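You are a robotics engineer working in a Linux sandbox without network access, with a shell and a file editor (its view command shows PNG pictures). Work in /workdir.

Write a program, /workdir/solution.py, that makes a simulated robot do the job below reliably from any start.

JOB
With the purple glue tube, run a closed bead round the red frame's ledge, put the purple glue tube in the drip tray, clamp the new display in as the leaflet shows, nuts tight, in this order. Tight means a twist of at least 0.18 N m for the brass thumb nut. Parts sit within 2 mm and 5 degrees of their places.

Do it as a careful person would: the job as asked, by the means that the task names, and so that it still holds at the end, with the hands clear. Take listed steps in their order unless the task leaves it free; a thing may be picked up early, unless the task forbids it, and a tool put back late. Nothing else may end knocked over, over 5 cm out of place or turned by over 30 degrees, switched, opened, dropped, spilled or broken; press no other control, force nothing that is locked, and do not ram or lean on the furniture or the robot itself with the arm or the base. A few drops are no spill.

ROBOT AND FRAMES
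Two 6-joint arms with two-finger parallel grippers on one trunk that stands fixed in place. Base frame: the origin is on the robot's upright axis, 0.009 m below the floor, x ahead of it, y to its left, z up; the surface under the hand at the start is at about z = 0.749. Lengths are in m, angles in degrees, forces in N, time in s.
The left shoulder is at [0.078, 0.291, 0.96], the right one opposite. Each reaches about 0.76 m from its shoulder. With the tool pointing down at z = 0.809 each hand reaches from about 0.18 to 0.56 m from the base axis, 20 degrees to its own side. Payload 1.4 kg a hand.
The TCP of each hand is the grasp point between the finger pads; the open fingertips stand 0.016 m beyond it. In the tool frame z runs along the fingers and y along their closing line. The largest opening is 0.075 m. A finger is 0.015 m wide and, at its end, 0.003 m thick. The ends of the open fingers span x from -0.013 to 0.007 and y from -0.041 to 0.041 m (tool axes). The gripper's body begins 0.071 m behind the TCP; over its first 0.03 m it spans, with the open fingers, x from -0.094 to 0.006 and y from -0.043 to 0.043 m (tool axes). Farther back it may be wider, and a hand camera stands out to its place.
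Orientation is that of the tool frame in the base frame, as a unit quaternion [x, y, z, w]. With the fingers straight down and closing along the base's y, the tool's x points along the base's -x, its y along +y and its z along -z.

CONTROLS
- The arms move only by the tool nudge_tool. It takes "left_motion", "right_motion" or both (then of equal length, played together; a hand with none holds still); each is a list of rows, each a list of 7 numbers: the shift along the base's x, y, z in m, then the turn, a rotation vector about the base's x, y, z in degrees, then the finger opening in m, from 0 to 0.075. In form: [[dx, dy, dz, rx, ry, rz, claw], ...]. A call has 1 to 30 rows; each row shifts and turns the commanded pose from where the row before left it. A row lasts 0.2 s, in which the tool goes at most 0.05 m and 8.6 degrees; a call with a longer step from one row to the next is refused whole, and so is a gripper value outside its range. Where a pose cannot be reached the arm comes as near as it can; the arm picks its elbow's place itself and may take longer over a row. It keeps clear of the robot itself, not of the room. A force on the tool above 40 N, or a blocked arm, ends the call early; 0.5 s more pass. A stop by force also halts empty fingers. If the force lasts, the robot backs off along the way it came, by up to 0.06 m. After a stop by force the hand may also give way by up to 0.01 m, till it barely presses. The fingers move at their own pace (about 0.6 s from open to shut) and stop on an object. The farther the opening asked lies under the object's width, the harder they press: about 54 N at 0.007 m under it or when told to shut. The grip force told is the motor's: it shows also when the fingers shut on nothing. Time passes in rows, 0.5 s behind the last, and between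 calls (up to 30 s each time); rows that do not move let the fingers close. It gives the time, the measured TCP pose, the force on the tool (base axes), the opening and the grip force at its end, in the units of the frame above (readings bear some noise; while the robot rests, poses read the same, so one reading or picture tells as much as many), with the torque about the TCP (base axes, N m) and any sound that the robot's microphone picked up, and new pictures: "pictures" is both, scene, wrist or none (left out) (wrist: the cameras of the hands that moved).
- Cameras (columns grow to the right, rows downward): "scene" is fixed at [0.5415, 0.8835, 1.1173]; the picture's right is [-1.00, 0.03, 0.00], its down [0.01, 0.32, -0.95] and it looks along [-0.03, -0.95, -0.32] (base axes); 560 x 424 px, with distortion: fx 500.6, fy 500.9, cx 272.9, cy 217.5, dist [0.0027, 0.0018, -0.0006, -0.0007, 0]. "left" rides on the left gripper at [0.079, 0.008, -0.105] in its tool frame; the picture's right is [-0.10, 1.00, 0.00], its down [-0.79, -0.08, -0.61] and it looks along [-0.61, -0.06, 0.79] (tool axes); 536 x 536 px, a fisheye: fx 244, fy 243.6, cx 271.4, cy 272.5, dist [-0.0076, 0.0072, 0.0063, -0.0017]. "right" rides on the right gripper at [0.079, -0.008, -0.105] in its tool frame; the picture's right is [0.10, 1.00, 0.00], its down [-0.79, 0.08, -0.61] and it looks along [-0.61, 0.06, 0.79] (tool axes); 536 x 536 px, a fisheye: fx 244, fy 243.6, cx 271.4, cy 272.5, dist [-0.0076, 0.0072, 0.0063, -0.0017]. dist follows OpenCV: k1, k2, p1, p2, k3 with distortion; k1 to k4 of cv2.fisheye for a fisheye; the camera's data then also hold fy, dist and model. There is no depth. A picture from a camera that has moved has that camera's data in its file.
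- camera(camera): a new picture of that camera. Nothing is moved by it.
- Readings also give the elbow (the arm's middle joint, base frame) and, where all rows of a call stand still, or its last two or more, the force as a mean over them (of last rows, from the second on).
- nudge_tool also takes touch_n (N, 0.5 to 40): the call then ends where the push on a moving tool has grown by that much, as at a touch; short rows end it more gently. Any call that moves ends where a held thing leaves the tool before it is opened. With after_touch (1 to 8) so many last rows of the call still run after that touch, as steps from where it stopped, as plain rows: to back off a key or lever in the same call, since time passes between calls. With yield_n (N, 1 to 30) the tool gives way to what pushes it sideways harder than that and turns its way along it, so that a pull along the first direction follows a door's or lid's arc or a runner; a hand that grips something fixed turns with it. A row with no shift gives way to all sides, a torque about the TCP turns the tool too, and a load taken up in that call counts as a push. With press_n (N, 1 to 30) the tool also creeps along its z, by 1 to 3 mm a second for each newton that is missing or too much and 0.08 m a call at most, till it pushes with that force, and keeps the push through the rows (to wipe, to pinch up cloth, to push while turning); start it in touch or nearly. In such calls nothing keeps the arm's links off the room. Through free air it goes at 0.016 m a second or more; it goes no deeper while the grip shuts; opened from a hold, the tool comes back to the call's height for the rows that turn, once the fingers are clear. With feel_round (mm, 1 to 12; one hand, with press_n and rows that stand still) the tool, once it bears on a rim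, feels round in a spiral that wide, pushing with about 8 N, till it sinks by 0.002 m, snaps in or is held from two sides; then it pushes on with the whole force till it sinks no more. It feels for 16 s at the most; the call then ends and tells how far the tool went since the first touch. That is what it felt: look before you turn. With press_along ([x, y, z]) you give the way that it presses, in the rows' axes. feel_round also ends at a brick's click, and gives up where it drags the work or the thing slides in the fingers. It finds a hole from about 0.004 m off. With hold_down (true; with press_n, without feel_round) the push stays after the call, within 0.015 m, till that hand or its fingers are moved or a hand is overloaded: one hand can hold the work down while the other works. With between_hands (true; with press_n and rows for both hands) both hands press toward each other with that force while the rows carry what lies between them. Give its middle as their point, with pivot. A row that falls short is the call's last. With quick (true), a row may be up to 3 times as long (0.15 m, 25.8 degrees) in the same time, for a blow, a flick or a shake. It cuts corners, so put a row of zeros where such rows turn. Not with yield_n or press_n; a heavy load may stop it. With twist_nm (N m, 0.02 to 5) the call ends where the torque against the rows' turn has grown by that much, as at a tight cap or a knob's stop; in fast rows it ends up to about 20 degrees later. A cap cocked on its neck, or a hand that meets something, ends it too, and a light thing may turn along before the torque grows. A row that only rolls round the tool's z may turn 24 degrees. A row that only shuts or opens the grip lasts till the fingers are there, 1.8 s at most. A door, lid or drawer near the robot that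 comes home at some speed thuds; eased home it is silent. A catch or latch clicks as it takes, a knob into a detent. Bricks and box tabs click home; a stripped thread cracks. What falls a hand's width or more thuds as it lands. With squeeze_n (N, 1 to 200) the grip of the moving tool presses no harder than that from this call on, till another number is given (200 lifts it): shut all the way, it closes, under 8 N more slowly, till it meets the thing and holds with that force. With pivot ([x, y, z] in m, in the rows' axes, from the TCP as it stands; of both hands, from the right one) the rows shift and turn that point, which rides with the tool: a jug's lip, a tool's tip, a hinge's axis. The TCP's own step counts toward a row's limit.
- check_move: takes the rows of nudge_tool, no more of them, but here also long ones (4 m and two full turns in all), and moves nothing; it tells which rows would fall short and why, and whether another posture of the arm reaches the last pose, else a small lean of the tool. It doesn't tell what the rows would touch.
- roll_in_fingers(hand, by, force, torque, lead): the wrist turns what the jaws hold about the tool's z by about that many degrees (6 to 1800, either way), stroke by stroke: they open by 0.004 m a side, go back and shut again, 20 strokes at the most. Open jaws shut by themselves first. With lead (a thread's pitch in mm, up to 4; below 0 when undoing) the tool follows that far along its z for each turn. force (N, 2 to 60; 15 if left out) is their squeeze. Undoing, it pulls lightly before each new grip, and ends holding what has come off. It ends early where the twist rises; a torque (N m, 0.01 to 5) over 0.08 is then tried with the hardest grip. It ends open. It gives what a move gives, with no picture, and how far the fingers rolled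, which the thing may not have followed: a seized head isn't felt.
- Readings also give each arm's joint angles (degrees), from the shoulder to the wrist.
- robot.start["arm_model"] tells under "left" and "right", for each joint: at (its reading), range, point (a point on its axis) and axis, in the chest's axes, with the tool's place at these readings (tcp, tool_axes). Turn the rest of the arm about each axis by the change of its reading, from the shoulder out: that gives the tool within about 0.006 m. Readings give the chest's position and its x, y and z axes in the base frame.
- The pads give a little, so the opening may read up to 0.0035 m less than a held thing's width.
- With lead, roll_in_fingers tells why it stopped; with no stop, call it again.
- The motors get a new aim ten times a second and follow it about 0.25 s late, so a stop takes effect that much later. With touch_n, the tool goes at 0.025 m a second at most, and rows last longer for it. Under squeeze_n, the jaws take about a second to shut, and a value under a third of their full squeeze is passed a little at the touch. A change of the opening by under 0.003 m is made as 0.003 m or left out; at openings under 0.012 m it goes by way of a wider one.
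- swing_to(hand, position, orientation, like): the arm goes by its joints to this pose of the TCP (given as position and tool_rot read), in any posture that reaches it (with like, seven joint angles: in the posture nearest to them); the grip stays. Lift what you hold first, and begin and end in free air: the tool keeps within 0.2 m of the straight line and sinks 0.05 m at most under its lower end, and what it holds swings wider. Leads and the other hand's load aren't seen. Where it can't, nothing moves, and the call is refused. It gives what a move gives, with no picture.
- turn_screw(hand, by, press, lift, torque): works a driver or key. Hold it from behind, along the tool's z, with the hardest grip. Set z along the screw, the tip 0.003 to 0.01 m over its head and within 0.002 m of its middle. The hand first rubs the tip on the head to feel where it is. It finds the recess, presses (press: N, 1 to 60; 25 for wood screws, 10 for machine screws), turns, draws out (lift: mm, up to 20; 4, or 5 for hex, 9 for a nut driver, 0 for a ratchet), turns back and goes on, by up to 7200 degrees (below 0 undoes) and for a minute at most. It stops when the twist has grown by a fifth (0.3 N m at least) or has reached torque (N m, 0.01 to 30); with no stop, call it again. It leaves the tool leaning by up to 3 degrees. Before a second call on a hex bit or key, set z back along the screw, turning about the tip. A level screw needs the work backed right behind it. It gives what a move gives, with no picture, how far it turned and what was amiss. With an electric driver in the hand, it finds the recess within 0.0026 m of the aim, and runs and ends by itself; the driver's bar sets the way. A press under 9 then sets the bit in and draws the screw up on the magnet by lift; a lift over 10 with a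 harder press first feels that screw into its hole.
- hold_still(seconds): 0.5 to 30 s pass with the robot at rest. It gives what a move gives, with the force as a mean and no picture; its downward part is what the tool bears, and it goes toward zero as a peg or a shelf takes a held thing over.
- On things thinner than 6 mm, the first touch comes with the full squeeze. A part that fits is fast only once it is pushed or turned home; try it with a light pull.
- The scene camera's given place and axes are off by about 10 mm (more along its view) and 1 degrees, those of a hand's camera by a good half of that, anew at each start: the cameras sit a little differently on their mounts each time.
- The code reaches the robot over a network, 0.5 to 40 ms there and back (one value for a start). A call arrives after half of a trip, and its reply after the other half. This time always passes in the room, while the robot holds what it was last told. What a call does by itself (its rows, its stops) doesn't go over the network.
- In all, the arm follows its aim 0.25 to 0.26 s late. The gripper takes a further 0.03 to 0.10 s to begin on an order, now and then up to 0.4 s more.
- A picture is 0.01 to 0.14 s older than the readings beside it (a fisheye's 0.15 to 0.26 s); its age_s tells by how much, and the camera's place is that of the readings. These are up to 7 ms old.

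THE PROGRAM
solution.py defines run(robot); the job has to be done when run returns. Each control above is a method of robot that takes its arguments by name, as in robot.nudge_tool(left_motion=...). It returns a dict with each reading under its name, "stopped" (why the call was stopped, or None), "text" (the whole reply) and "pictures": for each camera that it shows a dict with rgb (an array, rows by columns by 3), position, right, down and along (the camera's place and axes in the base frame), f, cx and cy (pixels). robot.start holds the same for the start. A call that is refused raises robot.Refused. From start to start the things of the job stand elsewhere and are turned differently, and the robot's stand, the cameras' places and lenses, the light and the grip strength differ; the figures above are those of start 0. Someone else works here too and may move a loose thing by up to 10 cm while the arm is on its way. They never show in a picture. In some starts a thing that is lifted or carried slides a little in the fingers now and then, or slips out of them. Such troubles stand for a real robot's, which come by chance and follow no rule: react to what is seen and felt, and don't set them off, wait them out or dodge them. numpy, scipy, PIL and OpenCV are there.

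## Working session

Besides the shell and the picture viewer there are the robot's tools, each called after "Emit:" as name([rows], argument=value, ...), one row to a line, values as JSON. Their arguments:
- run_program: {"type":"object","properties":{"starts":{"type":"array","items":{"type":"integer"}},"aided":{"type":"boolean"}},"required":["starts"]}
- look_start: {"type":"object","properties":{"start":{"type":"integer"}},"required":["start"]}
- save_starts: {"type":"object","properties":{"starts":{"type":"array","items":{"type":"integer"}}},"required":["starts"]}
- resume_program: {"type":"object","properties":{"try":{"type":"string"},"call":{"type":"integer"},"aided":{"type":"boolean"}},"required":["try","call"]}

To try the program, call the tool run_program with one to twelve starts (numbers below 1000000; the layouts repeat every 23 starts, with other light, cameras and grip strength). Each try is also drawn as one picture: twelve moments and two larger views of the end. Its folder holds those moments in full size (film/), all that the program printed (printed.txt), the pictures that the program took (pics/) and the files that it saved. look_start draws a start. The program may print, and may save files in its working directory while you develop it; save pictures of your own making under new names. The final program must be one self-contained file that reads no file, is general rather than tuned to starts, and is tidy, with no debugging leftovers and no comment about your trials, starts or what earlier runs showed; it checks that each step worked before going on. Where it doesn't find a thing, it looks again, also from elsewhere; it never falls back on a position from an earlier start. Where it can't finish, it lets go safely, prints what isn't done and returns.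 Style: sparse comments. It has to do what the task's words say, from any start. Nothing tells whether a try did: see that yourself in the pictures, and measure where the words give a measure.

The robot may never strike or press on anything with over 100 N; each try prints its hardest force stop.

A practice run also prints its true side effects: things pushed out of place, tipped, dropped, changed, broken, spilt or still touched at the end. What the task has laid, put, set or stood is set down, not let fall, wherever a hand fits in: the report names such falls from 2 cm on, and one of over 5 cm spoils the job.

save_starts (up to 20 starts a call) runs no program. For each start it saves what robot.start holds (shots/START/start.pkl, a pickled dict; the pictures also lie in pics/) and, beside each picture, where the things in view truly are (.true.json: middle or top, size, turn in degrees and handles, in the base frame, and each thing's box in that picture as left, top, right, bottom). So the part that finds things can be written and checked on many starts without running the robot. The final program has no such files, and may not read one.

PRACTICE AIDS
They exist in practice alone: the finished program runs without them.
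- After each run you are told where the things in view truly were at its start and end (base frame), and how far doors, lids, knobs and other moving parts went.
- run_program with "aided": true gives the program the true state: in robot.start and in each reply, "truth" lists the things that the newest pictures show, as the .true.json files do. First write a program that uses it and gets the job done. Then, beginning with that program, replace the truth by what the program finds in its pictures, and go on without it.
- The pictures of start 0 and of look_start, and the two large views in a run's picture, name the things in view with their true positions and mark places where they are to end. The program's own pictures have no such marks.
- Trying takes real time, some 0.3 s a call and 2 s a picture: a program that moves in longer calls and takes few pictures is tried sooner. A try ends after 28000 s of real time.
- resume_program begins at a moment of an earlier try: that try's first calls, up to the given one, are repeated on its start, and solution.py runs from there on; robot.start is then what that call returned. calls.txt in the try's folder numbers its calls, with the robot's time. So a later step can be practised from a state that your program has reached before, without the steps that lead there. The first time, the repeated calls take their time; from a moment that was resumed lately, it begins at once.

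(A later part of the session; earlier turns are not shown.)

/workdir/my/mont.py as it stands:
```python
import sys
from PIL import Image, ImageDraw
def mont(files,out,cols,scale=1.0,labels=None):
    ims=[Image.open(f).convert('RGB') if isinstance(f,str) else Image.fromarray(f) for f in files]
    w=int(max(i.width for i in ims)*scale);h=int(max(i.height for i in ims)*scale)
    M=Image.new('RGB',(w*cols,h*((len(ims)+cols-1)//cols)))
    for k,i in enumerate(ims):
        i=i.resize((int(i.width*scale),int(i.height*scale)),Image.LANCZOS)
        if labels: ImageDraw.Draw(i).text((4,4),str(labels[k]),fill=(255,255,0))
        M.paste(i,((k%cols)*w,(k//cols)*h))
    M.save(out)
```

View /workdir/my/m0.png

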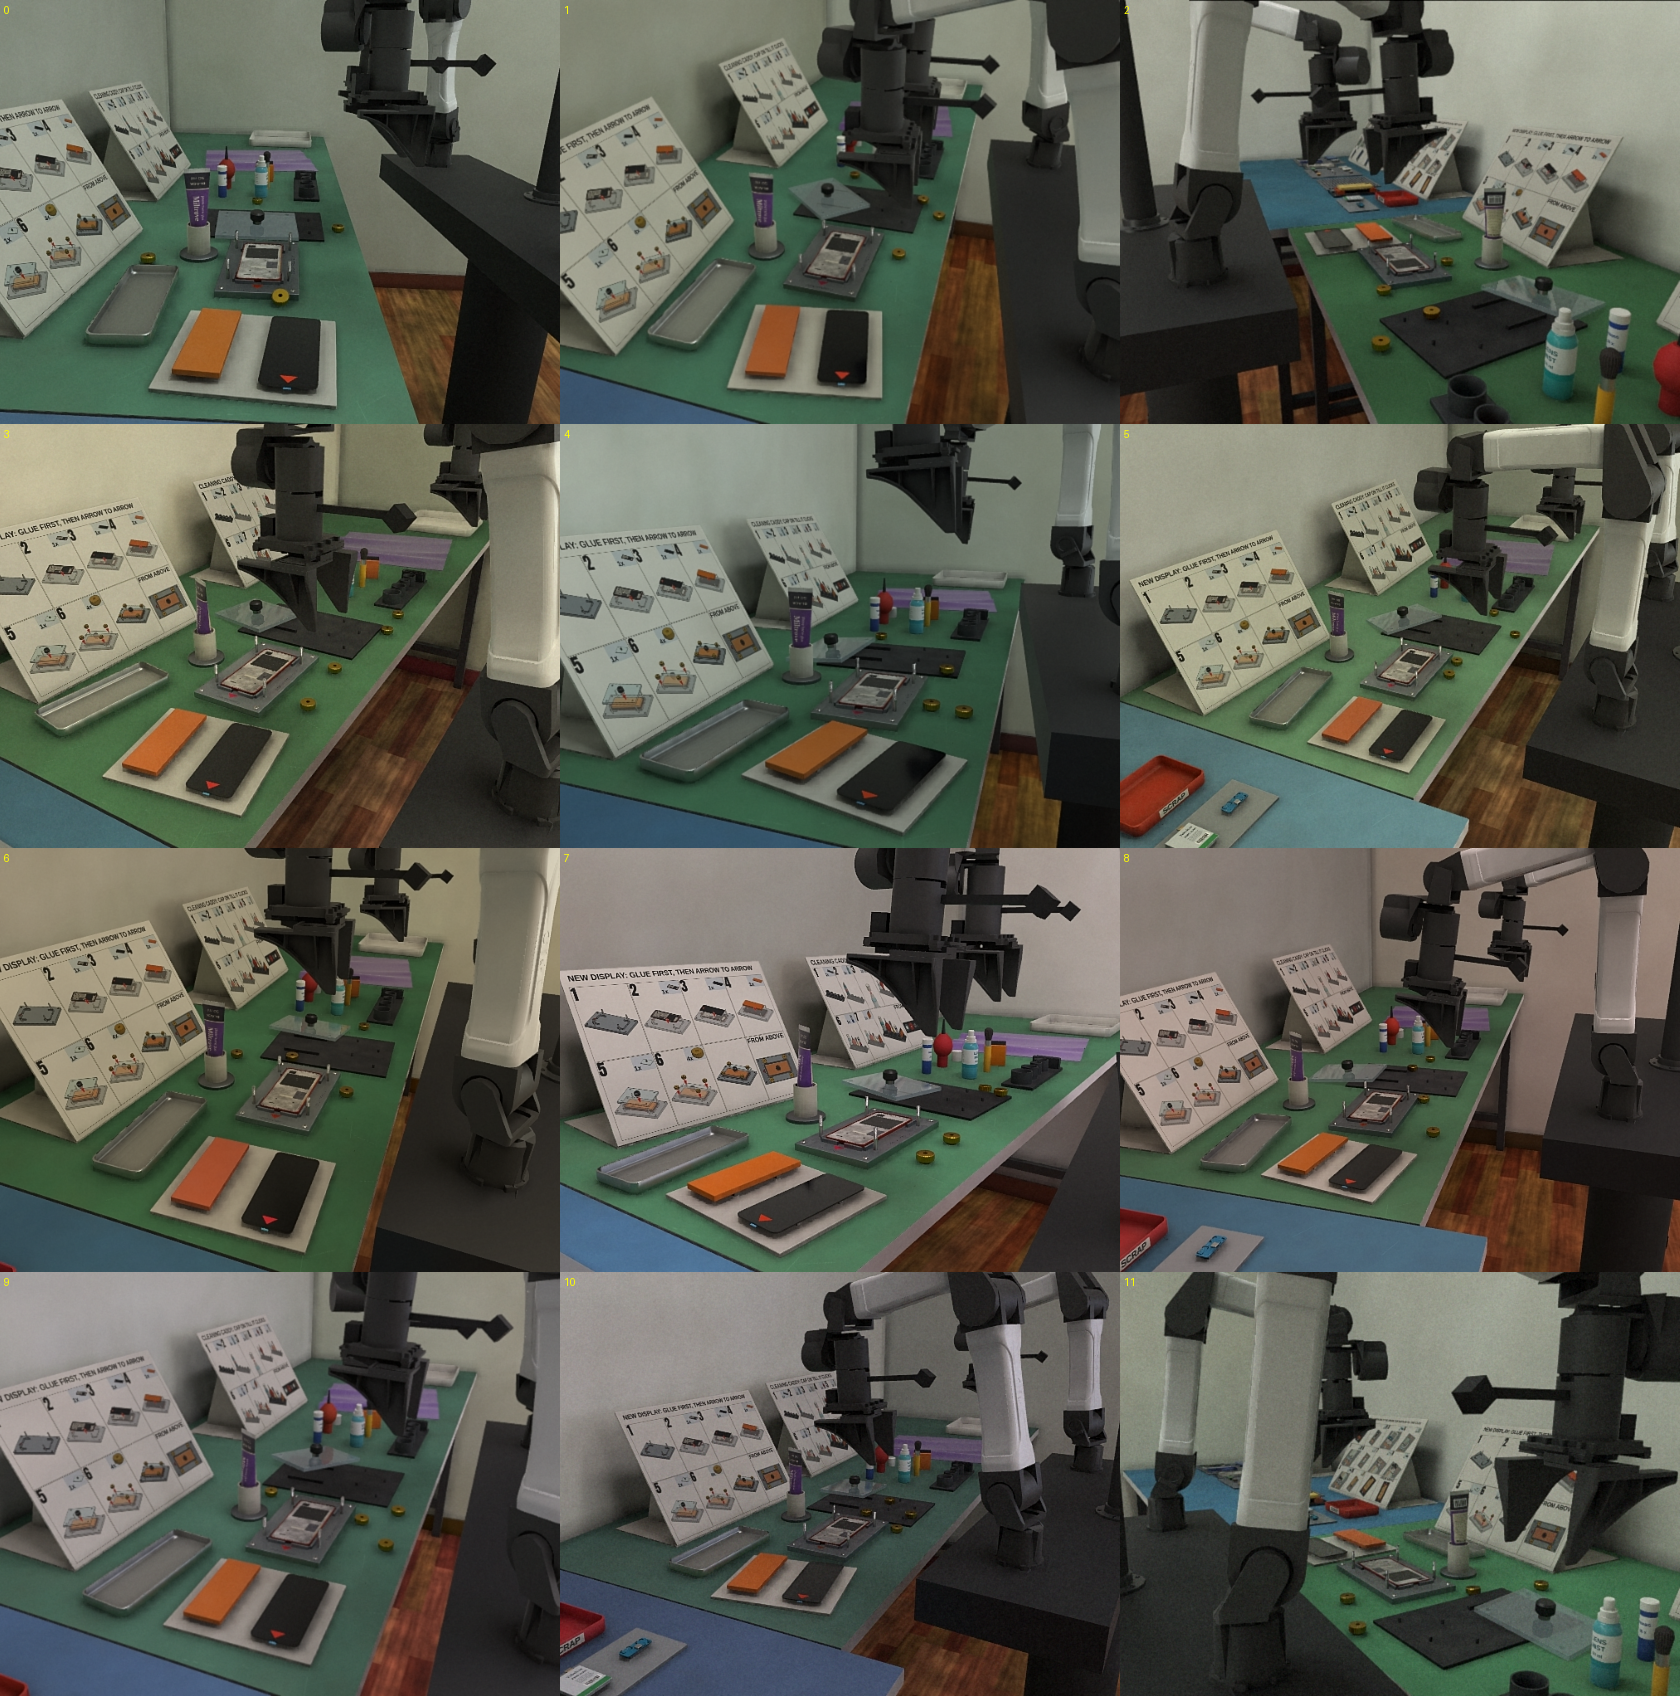

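View /workdir/my/m1.png

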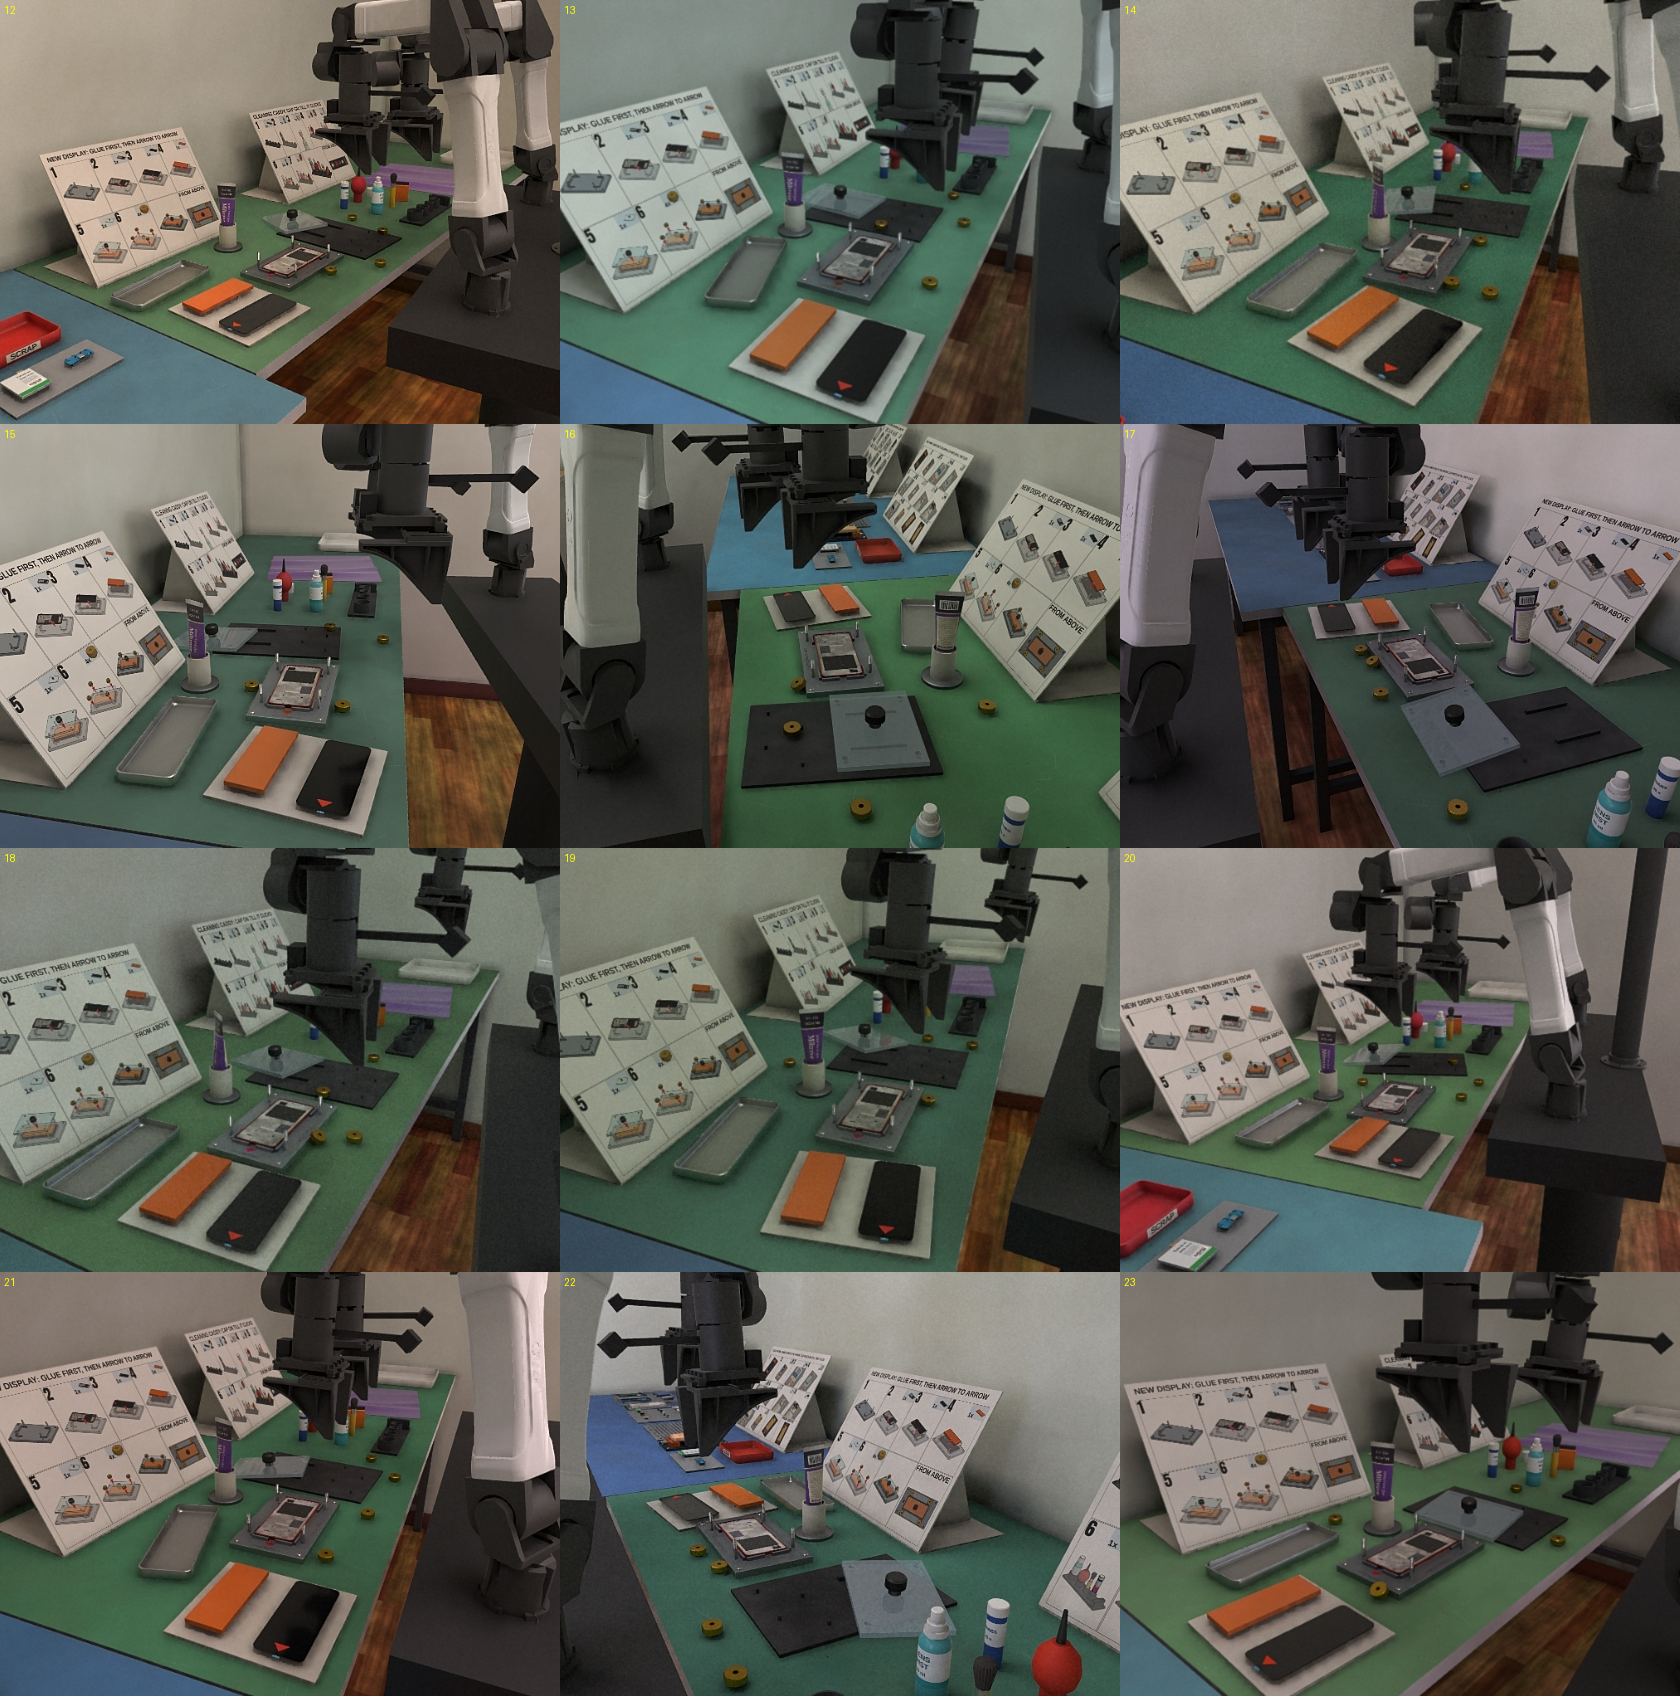

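```bash
cd /workdir && cat > my/lay.py <<'E'
import json,pickle
def truth(i):
    T={}
    for c in ['scene','left','right']:
        for t in json.load(open(f'/workdir/shots/{i}/pics/000_{c}.true.json'))['things']:
            key=(t['name'],tuple(t.get('centre',t.get('top'))))
            if key not in T: T[key]=t
    return list(T.values())
if __name__=='__main__':
  for i in range(23):
    T=truth(i)
    s=f'{i:2d} '
    for n in ['red frame','purple glue tube','drip','new display','rubber press pad','clear press plate','brass thumb nut']:
        s+=n.split()[-1][:3]+':'
        for t in T:
            if t['name']==n:
                c=t.get('centre',t.get('top'))
                s+='(%d,%d'%(c[0]*1000,c[1]*1000)+(',%d'%(c[2]*1000) if n[0] in 'cb' or n=='red frame' else '')+(' y%d'%t['yaw'] if n[0]!='b' else '')+(' t%d'%t['tilt'] if t.get('tilt',0) not in(0,180) else '')+')'
        s+=' '
    print(s)
E
python3 my/lay.py
python3 - <<'E'
import pickle
for i in [0,1,2,3,23]:
    d=pickle.load(open(f'/workdir/shots/{i}/start.pkl','rb'))
    for c in ['scene','left','right']:
        p=d['pictures'][c]; print(i,c,p['f'],p['fy'],p['cx'],p['cy'],p['dist'],p['rgb'].shape)
    print(d['chest position'])
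E
```

```text
 0 fra:(506,77,764 y174) tub:(619,12 y13) dri:(692,205 y-94) dis:(476,345 y170) pad:(580,328 y-100) pla:(507,-112,779 y179 t5) nut:(481,203,759 t28)(707,45,756)(333,-117,756)(500,-320,756) 
 1 fra:(446,-7,755 y175) tub:(590,-12 y0) dri:(631,168 y-95) dis:(383,225 y-172) pad:(487,240 y-82) pla:(521,-238,769 y-47) nut:(304,-279,752)(334,-46,746)(486,-397,746)(265,-220,746) 
 2 fra:(431,-45,746 y179) tub:(613,-109 y-17) dri:(584,172 y-80) dis:(331,164 y179) pad:(436,163 y-91) pla:(597,-296,756 y112 t7) nut:(286,-341,738)(350,-168,738)(388,-292,744)(524,-76,738) 
 3 fra:(531,88,763 y-177) tub:(665,82 y-24) dri:(713,290 y-96) dis:(428,310 y-168) pad:(531,332 y-78) pla:(692,-130,774 y-16 t5) nut:(407,129,755)(407,-213,755)(426,-4,755)(418,-307,755) 
 4 fra:(394,83,750 y176) tub:(542,17 y-1) dri:(555,297 y-101) dis:(314,338 y163) pad:(414,308 y-107) pla:(535,-144,761 y-100 t7) nut:(300,103,741)(250,117,741)(293,-69,747)(461,-297,741) 
 5 fra:(524,125,754 y-178) tub:(708,135 y-2) dri:(682,348 y-82) dis:(414,364 y-177) pad:(519,369 y-87) pla:(661,-105,767 y-121 t6) nut:(430,107,746)(439,43,746)(365,-161,746)(460,-269,746) 
 6 fra:(386,44,754 y-179) tub:(545,46 y1) dri:(548,248 y-88) dis:(305,302 y-176) pad:(410,309 y-86) pla:(455,-274,763 y-3 t7) nut:(555,-69,745)(294,-2,745)(437,-92,751)(337,-341,745) 
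 7 fra:(492,-54,765 y174) tub:(639,-89 y-32) dri:(688,172 y-93) dis:(447,209 y168) pad:(550,188 y-102) pla:(579,-314,779 y-23) nut:(378,-2,756)(371,-95,756)(370,-381,762)(410,-413,757 t6) 
 8 fra:(528,149,751 y-177) tub:(709,163 y-28) dri:(698,374 y-83) dis:(449,401 y175) pad:(553,391 y-95) pla:(685,-50,761 y-176 t5) nut:(384,220,742)(540,-134,748)(453,55,742)(524,-243,742) 
 9 fra:(432,-32,749 y180) tub:(552,-51 y-33) dri:(603,196 y-96) dis:(364,206 y-178) pad:(469,209 y-88) pla:(519,-345,760 y-122 t5) nut:(282,-22,740)(288,-157,740)(343,-96,740)(544,-138,740) 
10 fra:(473,112,758 y-176) tub:(628,57 y-14) dri:(630,310 y-88) dis:(392,338 y-165) pad:(493,365 y-75) pla:(611,-190,768 y-84 t6) nut:(486,-27,755)(477,-134,755)(391,-67,755)(386,20,749) 
11 fra:(435,145,762 y-177) tub:(564,116 y2) dri:(638,289 y-87) dis:(374,383 y-173) pad:(478,396 y-83) pla:(530,-164,774 y103 t6) nut:(277,-43,753)(521,5,754 t7)(646,-29,753)(312,75,753) 
12 fra:(508,63,748 y173) tub:(706,37 y16) dri:(694,295 y87) dis:(451,308 y170) pad:(555,291 y-100) pla:(647,-187,759 y144 t5) nut:(421,55,740)(341,-39,740)(404,-231,746)(521,-308,740) 
13 fra:(448,56,757 y175) tub:(616,-31 y4) dri:(617,151 y-78) dis:(359,303 y174) pad:(463,292 y-96) pla:(574,-184,772 y-12) nut:(341,-321,749)(316,84,749)(297,-178,749)(451,-92,755) 
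14 fra:(427,-110,760 y173) tub:(525,-152 y-45) dri:(596,18 y-97) dis:(371,141 y162) pad:(471,109 y-108) pla:(531,-372,771 y100 t6) nut:(418,-514,752)(334,-207,752)(293,-21,752)(357,-34,752) 
15 fra:(481,-43,753 y174) tub:(664,-58 y-34) dri:(660,130 y-94) dis:(410,207 y166) pad:(512,181 y-104) pla:(686,-264,763 y-14 t5) nut:(424,-351,750)(564,-48,744)(400,12,744)(306,-297,744) 
16 fra:(392,15,754 y175) tub:(556,-89 y-22) dri:(592,101 y-109) dis:(347,254 y-176) pad:(452,261 y-86) pla:(397,-209,769 y-99) nut:(308,-59,749 t28)(338,-347,746)(586,-194,746)(278,-181,752) 
17 fra:(487,-5,755 y-177) tub:(671,-72 y-5) dri:(643,126 y82) dis:(386,244 y176) pad:(491,236 y-94) pla:(465,-221,769 y-91 t10) nut:(407,17,749 t23)(397,-372,747)(399,75,747)(387,-92,747) 
18 fra:(480,-39,765 y174) tub:(626,-120 y-45) dri:(668,141 y-93) dis:(423,176 y177) pad:(528,170 y-93) pla:(586,-299,777 y155 t6) nut:(404,-26,759 t28)(393,-405,756)(443,-184,762)(351,-52,756) 
19 fra:(433,156,754 y-173) tub:(575,121 y40) dri:(606,334 y-79) dis:(316,361 y-165) pad:(418,389 y-75) pla:(586,-134,766 y152 t6) nut:(360,76,746)(353,-215,746)(456,-210,746)(674,51,746) 
20 fra:(426,59,746 y177) tub:(586,61 y-1) dri:(603,240 y-99) dis:(325,276 y173) pad:(429,264 y-96) pla:(581,-237,758 y87 t8) nut:(287,-10,738)(537,-33,738)(265,-118,738)(357,-242,744) 
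21 fra:(411,48,754 y-179) tub:(571,-9 y-19) dri:(555,175 y-73) dis:(298,295 y179) pad:(403,293 y-91) pla:(541,-160,768 y13 t7) nut:(346,-326,745)(286,-42,745)(272,-234,745)(314,129,745) 
22 fra:(389,98,757 y180) tub:(508,91 y12) dri:(559,288 y-90) dis:(333,304 y-172) pad:(437,319 y-82) pla:(494,-188,771 y-111 t7) nut:(310,22,748)(250,-140,748)(245,-246,748)(297,97,748) 
0 scene 500.6 500.9 272.9 217.5 [ 0.0027  0.0018 -0.0006 -0.0007  0.    ] (424, 560, 3)
0 left 244.0 243.6 271.4 272.5 [-0.0076  0.0072  0.0063 -0.0017] (536, 536, 3)
0 right 244.0 243.6 271.4 272.5 [-0.0076  0.0072  0.0063 -0.0017] (536, 536, 3)
[0.0001, 0.0001, 0.9602]
1 scene 505.0 505.2 272.9 217.5 [ 0.0027  0.0018 -0.0006 -0.0007  0.    ] (424, 560, 3)
1 left 244.0 243.6 271.4 272.5 [-0.0076  0.0072  0.0063 -0.0017] (536, 536, 3)
1 right 244.0 243.6 271.4 272.5 [-0.0076  0.0072  0.0063 -0.0017] (536, 536, 3)
[0.0001, 0.0, 0.96]
2 scene 453.6 453.8 272.9 217.5 [ 0.0027  0.0018 -0.0006 -0.0007  0.    ] (424, 560, 3)
2 left 244.0 243.6 271.4 272.5 [-0.0076  0.0072  0.0063 -0.0017] (536, 536, 3)
2 right 244.0 243.6 271.4 272.5 [-0.0076  0.0072  0.0063 -0.0017] (536, 536, 3)
[-0.0001, -0.0001, 0.9599]
3 scene 515.9 516.1 272.9 217.5 [ 0.0027  0.0018 -0.0006 -0.0007  0.    ] (424, 560, 3)
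3 left 244.0 243.6 271.4 272.5 [-0.0076  0.0072  0.0063 -0.0017] (536, 536, 3)
3 right 244.0 243.6 271.4 272.5 [-0.0076  0.0072  0.0063 -0.0017] (536, 536, 3)
[0.0001, 0.0001, 0.9598]
23 scene 534.9 535.1 272.9 217.5 [ 0.0027  0.0018 -0.0006 -0.0007  0.    ] (424, 560, 3)
23 left 244.0 243.6 271.4 272.5 [-0.0076  0.0072  0.0063 -0.0017] (536, 536, 3)
23 right 244.0 243.6 271.4 272.5 [-0.0076  0.0072  0.0063 -0.0017] (536, 536, 3)
[0.0, 0.0001, 0.9598]
```

```bash
cd /workdir && cat > my/kin.py <<'E'
import numpy as np, pickle
from scipy.spatial.transform import Rotation as Rot
d=pickle.load(open('/workdir/shots/0/start.pkl','rb'))
for side in ['left','right']:
    m=d['arm_model'][side]
    def fk(q):
        R=np.eye(3);t=np.zeros(3);pts=[];ax=[]
        for i in range(7):
            a=np.array(m['axis'][i]);p=np.array(m['point'][i])
            pts.append(R@p+t);ax.append(R@a)
            if not a.any(): continue
            r=Rot.from_rotvec(a/np.linalg.norm(a)*np.radians(q[i]-m['at'][i])).as_matrix()
            t=R@(p-r@p)+t;R=R@r
        return R@np.array(m['tcp'])+t,R@np.array(m['tool_axes']).T,np.array(pts),np.array(ax)
    np.set_printoptions(precision=4,suppress=True)
    p,R,pts,ax=fk([0,0,0,90,0,90,0])
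    print(p,R,np.c_[pts,ax],sep='\n')
E
python3 my/kin.py
cat > solution.py <<'E'
import numpy as np, pickle, time, os
from scipy.spatial.transform import Rotation as Rot
def run(robot):
    print(os.getcwd(), os.cpu_count(), [a for a in dir(robot) if not a.startswith('__')])
    log=[robot.start]
    def go(d,r=(0,0,0),n=10,pic='wrist',claw=0.075,hand='left'):
        row=[*(np.array(d)/n),*(np.array(r)/n),claw]
        t=time.time()
        kw={hand+'_motion':[[float(x) for x in row]]*n}
        if pic: kw['pictures']=pic
        o=robot.nudge_tool(**kw)
        print(d,r,o['clock'],o[hand+'_position'],o[hand+'_tool_rot'],o[hand+'_contact_force'],o[hand+'_joint angles'],o['stopped'],round(time.time()-t,2))
        log.append(o)
        return o
    o=go((0.10,-0.05,0),(0,-25,0))
    print(o['text']); print(o.keys()); print(o.get('truth'))
    go((0.10,0,0),(0,-15,0))
    go((0.10,0.08,0),(0,-10,0))
    go((-0.10,-0.12,-0.05),(0,30,0))
    go((0,0,0),pic=None,n=2)
    go((0,0,0),pic=None,n=2)
    go((0.0,0,-0.06),(0,5,0))
    go((0.0,0,-0.05),(0,5,0),pic='both')
    go((-0.06,0,0),(0,10,0),pic='both')
    go((0,0,0),claw=0.0,pic='both')
    pickle.dump(log,open('log.pkl','wb'))
E
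```

```text
[0.5652 0.3    0.2799]
[[-0.0001 -0.      1.    ]
 [ 0.0001  1.     -0.    ]
 [-1.      0.0001 -0.0001]]
[[ 0.06    0.3    -0.0409  0.      0.     -1.    ]
 [ 0.08    0.3    -0.     -0.0001  1.      0.    ]
 [ 0.08    0.3    -0.      0.      0.      0.    ]
 [ 0.08    0.3     0.264  -0.0001  1.      0.    ]
 [ 0.325   0.3     0.3239 -0.0001  1.     -0.    ]
 [ 0.399   0.3     0.3634  0.0001  0.      1.0001]
 [ 0.4343  0.3     0.3239 -1.      0.      0.0001]]
[ 0.5653 -0.3     0.2799]
[[-0.0001  0.      1.    ]
 [-0.0001  1.     -0.0001]
 [-1.     -0.0001 -0.    ]]
[[ 0.06   -0.3    -0.0409  0.      0.      1.    ]
 [ 0.08   -0.3    -0.      0.0001  1.      0.    ]
 [ 0.08   -0.3    -0.      0.      0.      0.    ]
 [ 0.08   -0.3     0.264   0.0001  1.      0.    ]
 [ 0.325  -0.3     0.324   0.0001  1.      0.    ]
 [ 0.399  -0.3     0.3634 -0.0001  0.     -1.    ]
 [ 0.4343 -0.3001  0.3239  1.     -0.0001 -0.    ]]
```

Emit:
run_program(starts=[0], aided=true)

```text
start 0: the program ran to its end; ended at 23 s after 10 calls; force stops 0; side effects: none; picture: runs/003_start0/film.png
truly, at the start (base frame, m): purple glue tube middle [0.619, 0.012, 0.838], turned 13.0 degrees; red frame middle [0.506, 0.077, 0.764], turned 174.0 degrees; drip top [0.692, 0.205, 0.753], turned -94.0 degrees; new display middle [0.476, 0.345, 0.762], turned 170.0 degrees; rubber press pad middle [0.58, 0.328, 0.766], turned -100.0 degrees; clear press plate middle [0.507, -0.112, 0.779], turned 179.0 degrees; brass thumb nut middle [0.481, 0.203, 0.759], turned -50.0 degrees; brass thumb nut middle [0.707, 0.045, 0.756], turned -76.0 degrees; brass thumb nut middle [0.333, -0.117, 0.756], turned 22.0 degrees; brass thumb nut middle [0.5, -0.32, 0.756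], turned -46.0 degrees; clamp rest middle [0.497, -0.158, 0.755], turned -96.0 degrees; display rest middle [0.525, 0.337, 0.755], turned -100.0 degrees; glue stand middle [0.619, 0.012, 0.78], turned -77.0 degrees; teal mister middle [0.489, -0.388, 0.803], turned -96.0 degrees
truly, at the end (base frame, m): purple glue tube middle [0.619, 0.012, 0.838], turned 13.0 degrees; red frame middle [0.506, 0.077, 0.764], turned 174.0 degrees; drip top [0.692, 0.205, 0.753], turned -94.0 degrees; new display middle [0.476, 0.345, 0.762], turned 170.0 degrees; rubber press pad middle [0.58, 0.328, 0.766], turned -100.0 degrees; clear press plate middle [0.507, -0.112, 0.779], turned 179.0 degrees; brass thumb nut middle [0.481, 0.203, 0.759], turned -50.0 degrees; brass thumb nut middle [0.707, 0.045, 0.756], turned -76.0 degrees; brass thumb nut middle [0.333, -0.117, 0.756], turned 22.0 degrees; brass thumb nut middle [0.5, -0.32, 0.756], turned -46.0 degrees; glue stand middle [0.619, 0.012, 0.78], turned -77.0 degrees; clamp rest middle [0.497, -0.158, 0.755], turned -96.0 degrees; display rest middle [0.525, 0.337, 0.755], turned -100.0 degrees; drip tray middle [0.692, 0.205, 0.758], turned -94.0 degrees; leaflet middle [0.878, 0.072, 0.881], turned -100.0 degrees; teal mister middle [0.489, -0.388, 0.803], turned -96.0 degrees
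ut', 'centre': [0.707, 0.045, 0.756], 'size': [0.026, 0.026, 0.014], 'yaw': -76.0, 'tilt': 0, 'foot_top_z': [0.749, 0.763]}, {'name': 'brass thumb nut', 'centre': [0.333, -0.117, 0.756], 'size': [0.026, 0.026, 0.014], 'yaw': 22.0, 'tilt': 0, 'foot_top_z': [0.749, 0.763]}, {'name': 'brass thumb nut', 'centre': [0.5, -0.32, 0.756], 'size': [0.026, 0.026, 0.014], 'yaw': -46.0, 'tilt': 0, 'foot_top_z': [0.749, 0.763]}, {'name': 'glue stand', 'centre': [0.619, 0.012, 0.78], 'size': [0.07, 0.07, 0.062], 'yaw': -77.0, 'tilt': 0, 'foot_top_z': [0.749, 0.811]}, {'name': 'display rest', 'centre': [0.525, 0.337, 0.755], 'size': [0.18, 0.21, 0.013], 'yaw': -100.0, 'tilt': 0, 'foot_top_z': [0.749, 0.762]}, {'name': 'clamp rest', 'centre': [0.497, -0.158, 0.755], 'size': [0.18, 0.27, 0.013], 'yaw': -96.0, 'tilt': 0, 'foot_top_z': [0.749, 0.762]}, {'name': 'drip tray', 'centre': [0.692, 0.205, 0.758], 'size': [0.22, 0.085, 0.018], 'yaw': -94.0, 'tilt': 0, 'foot_top_z': [0.749, 0.767]}, {'name': 'teal mister', 'centre': [0.489, -0.388, 0.803], 'size': [0.033, 0.033, 0.109], 'yaw': -96.0, 'tilt': 0, 'foot_top_z': [0.749, 0.858]}]
(0.1, 0, 0) (0, -15, 0) 5.1 [0.4779, 0.1168, 0.9791] [0.005, 0.943, 0.0, 0.331] [-3.8, 1.9, -1.6] [27.7, 17.4, 0.0, 89.8, 37.4, 106.8, 21.8] None 1.73
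(0.1, 0.08, 0) (0, -10, 0) 7.6 [0.5799, 0.1986, 0.9806] [0.0, 0.91, 0.006, 0.415] [-4.6, 1.0, -1.6] [13.8, 24.5, 0.0, 85.6, 21.6, 101.0, 8.9] None 1.92
(-0.1, -0.12, -0.05) (0, 30, 0) 10.2 [0.4947, 0.0819, 0.9363] [0.007, 0.981, 0.0, 0.195] [-5.4, 1.6, -2.7] [27.9, 39.7, 0.0, 61.1, 59.1, 100.2, 25.3] None 1.68
(0, 0, 0) (0, 0, 0) 11.1 [0.4911, 0.0824, 0.9362] [0.005, 0.982, 0.002, 0.188] [-5.1, 3.2, -2.8] [28.0, 39.7, 0.0, 61.0, 60.0, 100.1, 25.7] None 0.51
(0, 0, 0) (0, 0, 0) 12.1 [0.4911, 0.0824, 0.9362] [0.005, 0.982, 0.002, 0.188] [-4.8, 3.2, -2.3] [28.0, 39.7, 0.0, 60.9, 60.0, 100.1, 25.7] None 0.41
(0.0, 0, -0.06) (0, 5, 0) 14.6 [0.4896, 0.0777, 0.8828] [0.007, 0.99, 0.002, 0.144] [-0.5, -0.1, 1.7] [27.7, 45.8, 0.0, 61.9, 57.6, 97.7, 25.9] None 1.67
(0.0, 0, -0.05) (0, 5, 0) 17.1 [0.4867, 0.0768, 0.8274] [0.007, 0.996, 0.005, 0.094] [-5.1, 2.6, -0.4] [27.2, 53.7, 0.0, 60.2, 56.7, 95.3, 25.9] None 2.01
(-0.06, 0, 0) (0, 10, 0) 19.7 [0.4348, 0.0805, 0.8104] [0.006, 1.0, 0.006, 0.005] [5.6, -2.3, 0.0] [28.0, 52.6, 0.0, 67.1, 60.1, 90.9, 27.3] None 1.91
(0, 0, 0) (0, 0, 0) 22.6 [0.4333, 0.0807, 0.8104] [0.005, 1.0, 0.007, 0.002] [5.2, -1.3, 0.1] [28.0, 52.6, 0.0, 67.1, 60.4, 90.8, 27.5] None 2.08
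```

```bash
cd /workdir && ls -R runs/003_start0 | head -70; cut -c1-400 runs/003_start0/printed.txt | head -30; cat runs/003_start0/calls.txt | cut -c1-200
```

```text
runs/003_start0:
calls.txt
film
film.png
log.pkl
pics
printed.txt
solution.py

runs/003_start0/film:
00_0s.png
01_5s.png
02_5s.png
03_10s.png
04_10s.png
05_17s.png
06_17s.png
07_20s.png
08_20s.png
09_23s.png
10_23s.png
11_23s.png

runs/003_start0/pics:
000_left.json
000_left.png
000_right.json
000_right.png
000_scene.json
000_scene.png
001_left.json
001_left.png
002_left.json
002_left.png
004_left.json
004_left.png
005_left.json
005_left.png
009_left.json
009_left.png
010_left.json
010_left.png
010_scene.json
010_scene.png
011_left.json
011_left.png
011_scene.json
011_scene.png
012_left.json
012_left.png
012_scene.json
012_scene.png
/workdir/runs/003_start0 2 ['Refused', '_answer', '_n', 'start']
(0.1, -0.05, 0) (0, -25, 0) 2.6 [0.3807, 0.1237, 0.9794] [0.006, 0.979, 0.001, 0.203] [-2.6, 1.9, -2.8] [30.9, 10.0, 0.0, 94.1, 55.5, 101.7, 28.1] None 1.85
clock: 2.6
left_position: [0.3807, 0.1237, 0.9794]
left_tool_rot: [0.006, 0.979, 0.001, 0.203]
left_contact_force: [-2.6, 1.9, -2.8]
left_moment: [0.01, 0.1, -0.03]
left_opening: 0.075
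left_finger_force: 0.1
left_joint angles: [30.9, 10.0, 0.0, 94.1, 55.5, 101.7, 28.1]
left_elbow: [0.1161, 0.2661, 1.2201]
right_position: [0.2617, -0.0777, 0.981]
right_tool_rot: [-0.006, 1.0, 0.001, 0.003]
right_contact_force: [-0.2, 0.0, 0.0]
right_moment: [0.02, 0.02, -0.04]
right_opening: 0.075
right_finger_force: 0.0
right_joint angles: [42.3, 12.7, 0.0, 90.1, 76.8, 90.1, 41.6]
right_elbow: [0.1181, -0.2471, 1.2178]
left joints allow a turn about the tool's z of: [80.0, -90.0]
chest position: [0.0001, 0.0001, 0.9602]
chest axes: [[1.0, 0.0, 0.0], [0.0, 1.0, 0.0], [0.0, 0.0, 1.0]]
dict_keys(['stopped', 'text', 'clock', 'left_position', 'left_tool_rot', 'left_contact_force', 'left_moment', 'left_opening', 'left_finger_force', 'left_joint angles', 'left_elbow', 'right_position', 'right_tool_rot', 'right_contact_force', 'right_moment', 'right_opening', 'right_finger_force', 'right_joint angles', 'right_elbow', "left joints allow a turn about the tool's z of", 'chest position',
[{'name': 'purple glue tube', 'centre': [0.619, 0.012, 0.838], 'size': [0.046, 0.028, 0.153], 'yaw': 13.0, 'tilt': 180, 'foot_top_z': [0.761, 0.914]}, {'name': 'red frame', 'centre': [0.506, 0.077, 0.764], 'size': [0.071, 0.156, 0.008], 'yaw': 174.0, 'tilt': 180, 'foot_top_z': [0.76, 0.768]}, {'name': 'drip', 'top': [0.692, 0.205, 0.753], 'size': [0.214, 0.079], 'yaw': -94.0}, {'name': 'new displa
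(0.1, 0, 0) (0, -15, 0) 5.1 [0.4779, 0.1168, 0.9791] [0.005, 0.943, 0.0, 0.331] [-3.8, 1.9, -1.6] [27.7, 17.4, 0.0, 89.8, 37.4, 106.8, 21.8] None 1.73
(0.1, 0.08, 0) (0, -10, 0) 7.6 [0.5799, 0.1986, 0.9806] [0.0, 0.91, 0.006, 0.415] [-4.6, 1.0, -1.6] [13.8, 24.5, 0.0, 85.6, 21.6, 101.0, 8.9] None 1.92
(-0.1, -0.12, -0.05) (0, 30, 0) 10.2 [0.4947, 0.0819, 0.9363] [0.007, 0.981, 0.0, 0.195] [-5.4, 1.6, -2.7] [27.9, 39.7, 0.0, 61.1, 59.1, 100.2, 25.3] None 1.68
(0, 0, 0) (0, 0, 0) 11.1 [0.4911, 0.0824, 0.9362] [0.005, 0.982, 0.002, 0.188] [-5.1, 3.2, -2.8] [28.0, 39.7, 0.0, 61.0, 60.0, 100.1, 25.7] None 0.51
(0, 0, 0) (0, 0, 0) 12.1 [0.4911, 0.0824, 0.9362] [0.005, 0.982, 0.002, 0.188] [-4.8, 3.2, -2.3] [28.0, 39.7, 0.0, 60.9, 60.0, 100.1, 25.7] None 0.41
(0.0, 0, -0.06) (0, 5, 0) 14.6 [0.4896, 0.0777, 0.8828] [0.007, 0.99, 0.002, 0.144] [-0.5, -0.1, 1.7] [27.7, 45.8, 0.0, 61.9, 57.6, 97.7, 25.9] None 1.67
1 2.6 s nudge_tool
2 5.1 s nudge_tool
3 7.6 s nudge_tool
4 10.2 s nudge_tool
5 11.1 s nudge_tool
6 12.1 s nudge_tool
7 14.6 s nudge_tool
8 17.1 s nudge_tool
9 19.7 s nudge_tool
10 22.6 s nudge_tool
```

View /workdir/runs/003_start0/film.png

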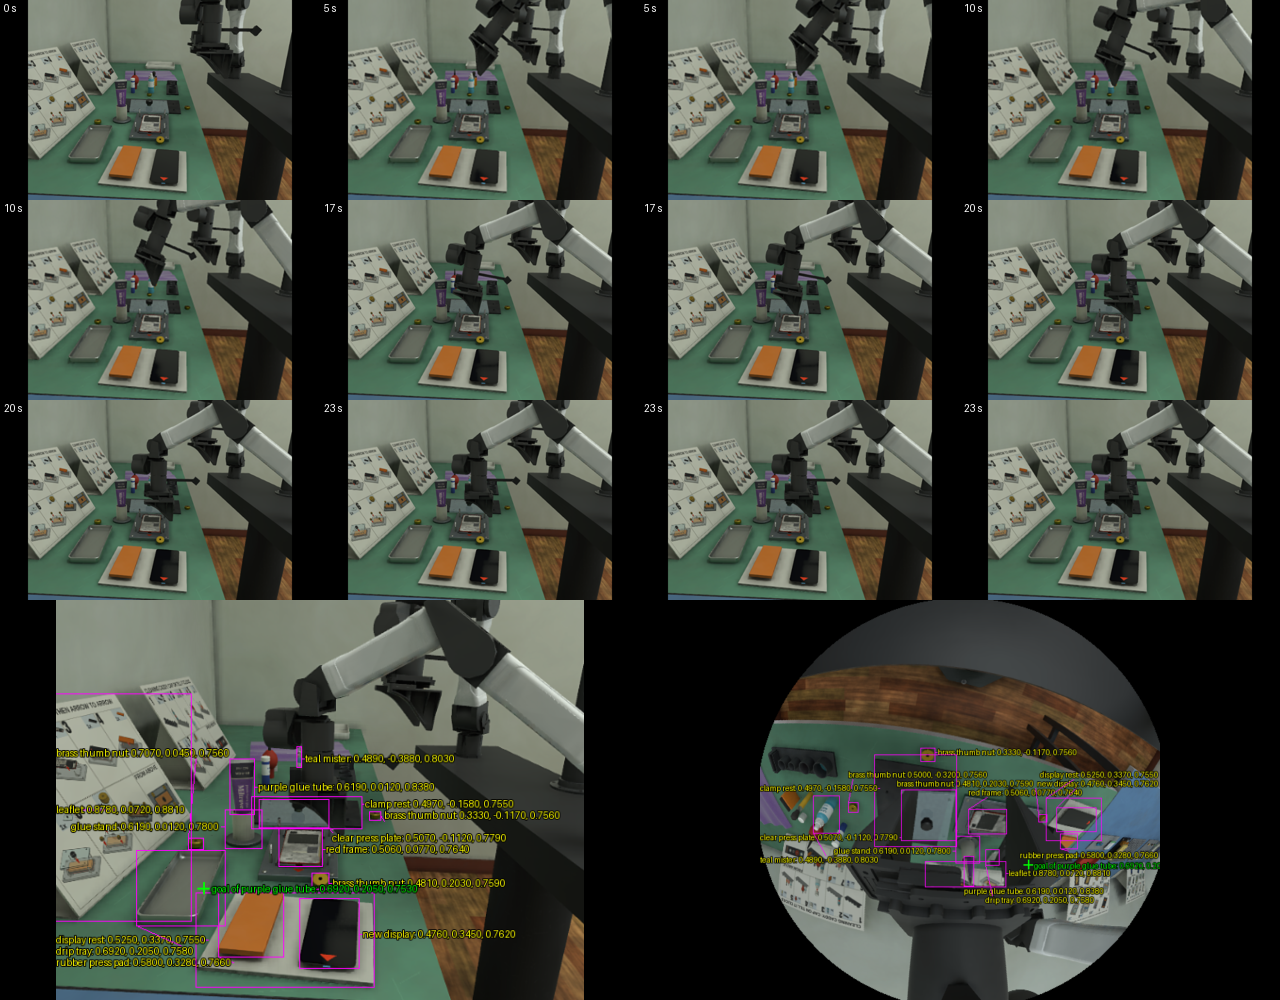

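```bash
cd /workdir && python3 -c "
import sys; sys.path.insert(0,'my')
from mont import mont
import numpy as np
from PIL import Image
f=lambda n: np.array(Image.open(f'runs/003_start0/pics/{n:03d}_left.png').convert('RGB'))[::-1,::-1].copy()
mont([f(n) for n in [4,9,11,12]],'my/m0.png',2,scale=1.5)
Image.fromarray(f(10)[150:430,100:440]).resize((1360,1120),Image.BICUBIC).save('my/m1.png')
"
```

```text
(no output)
```

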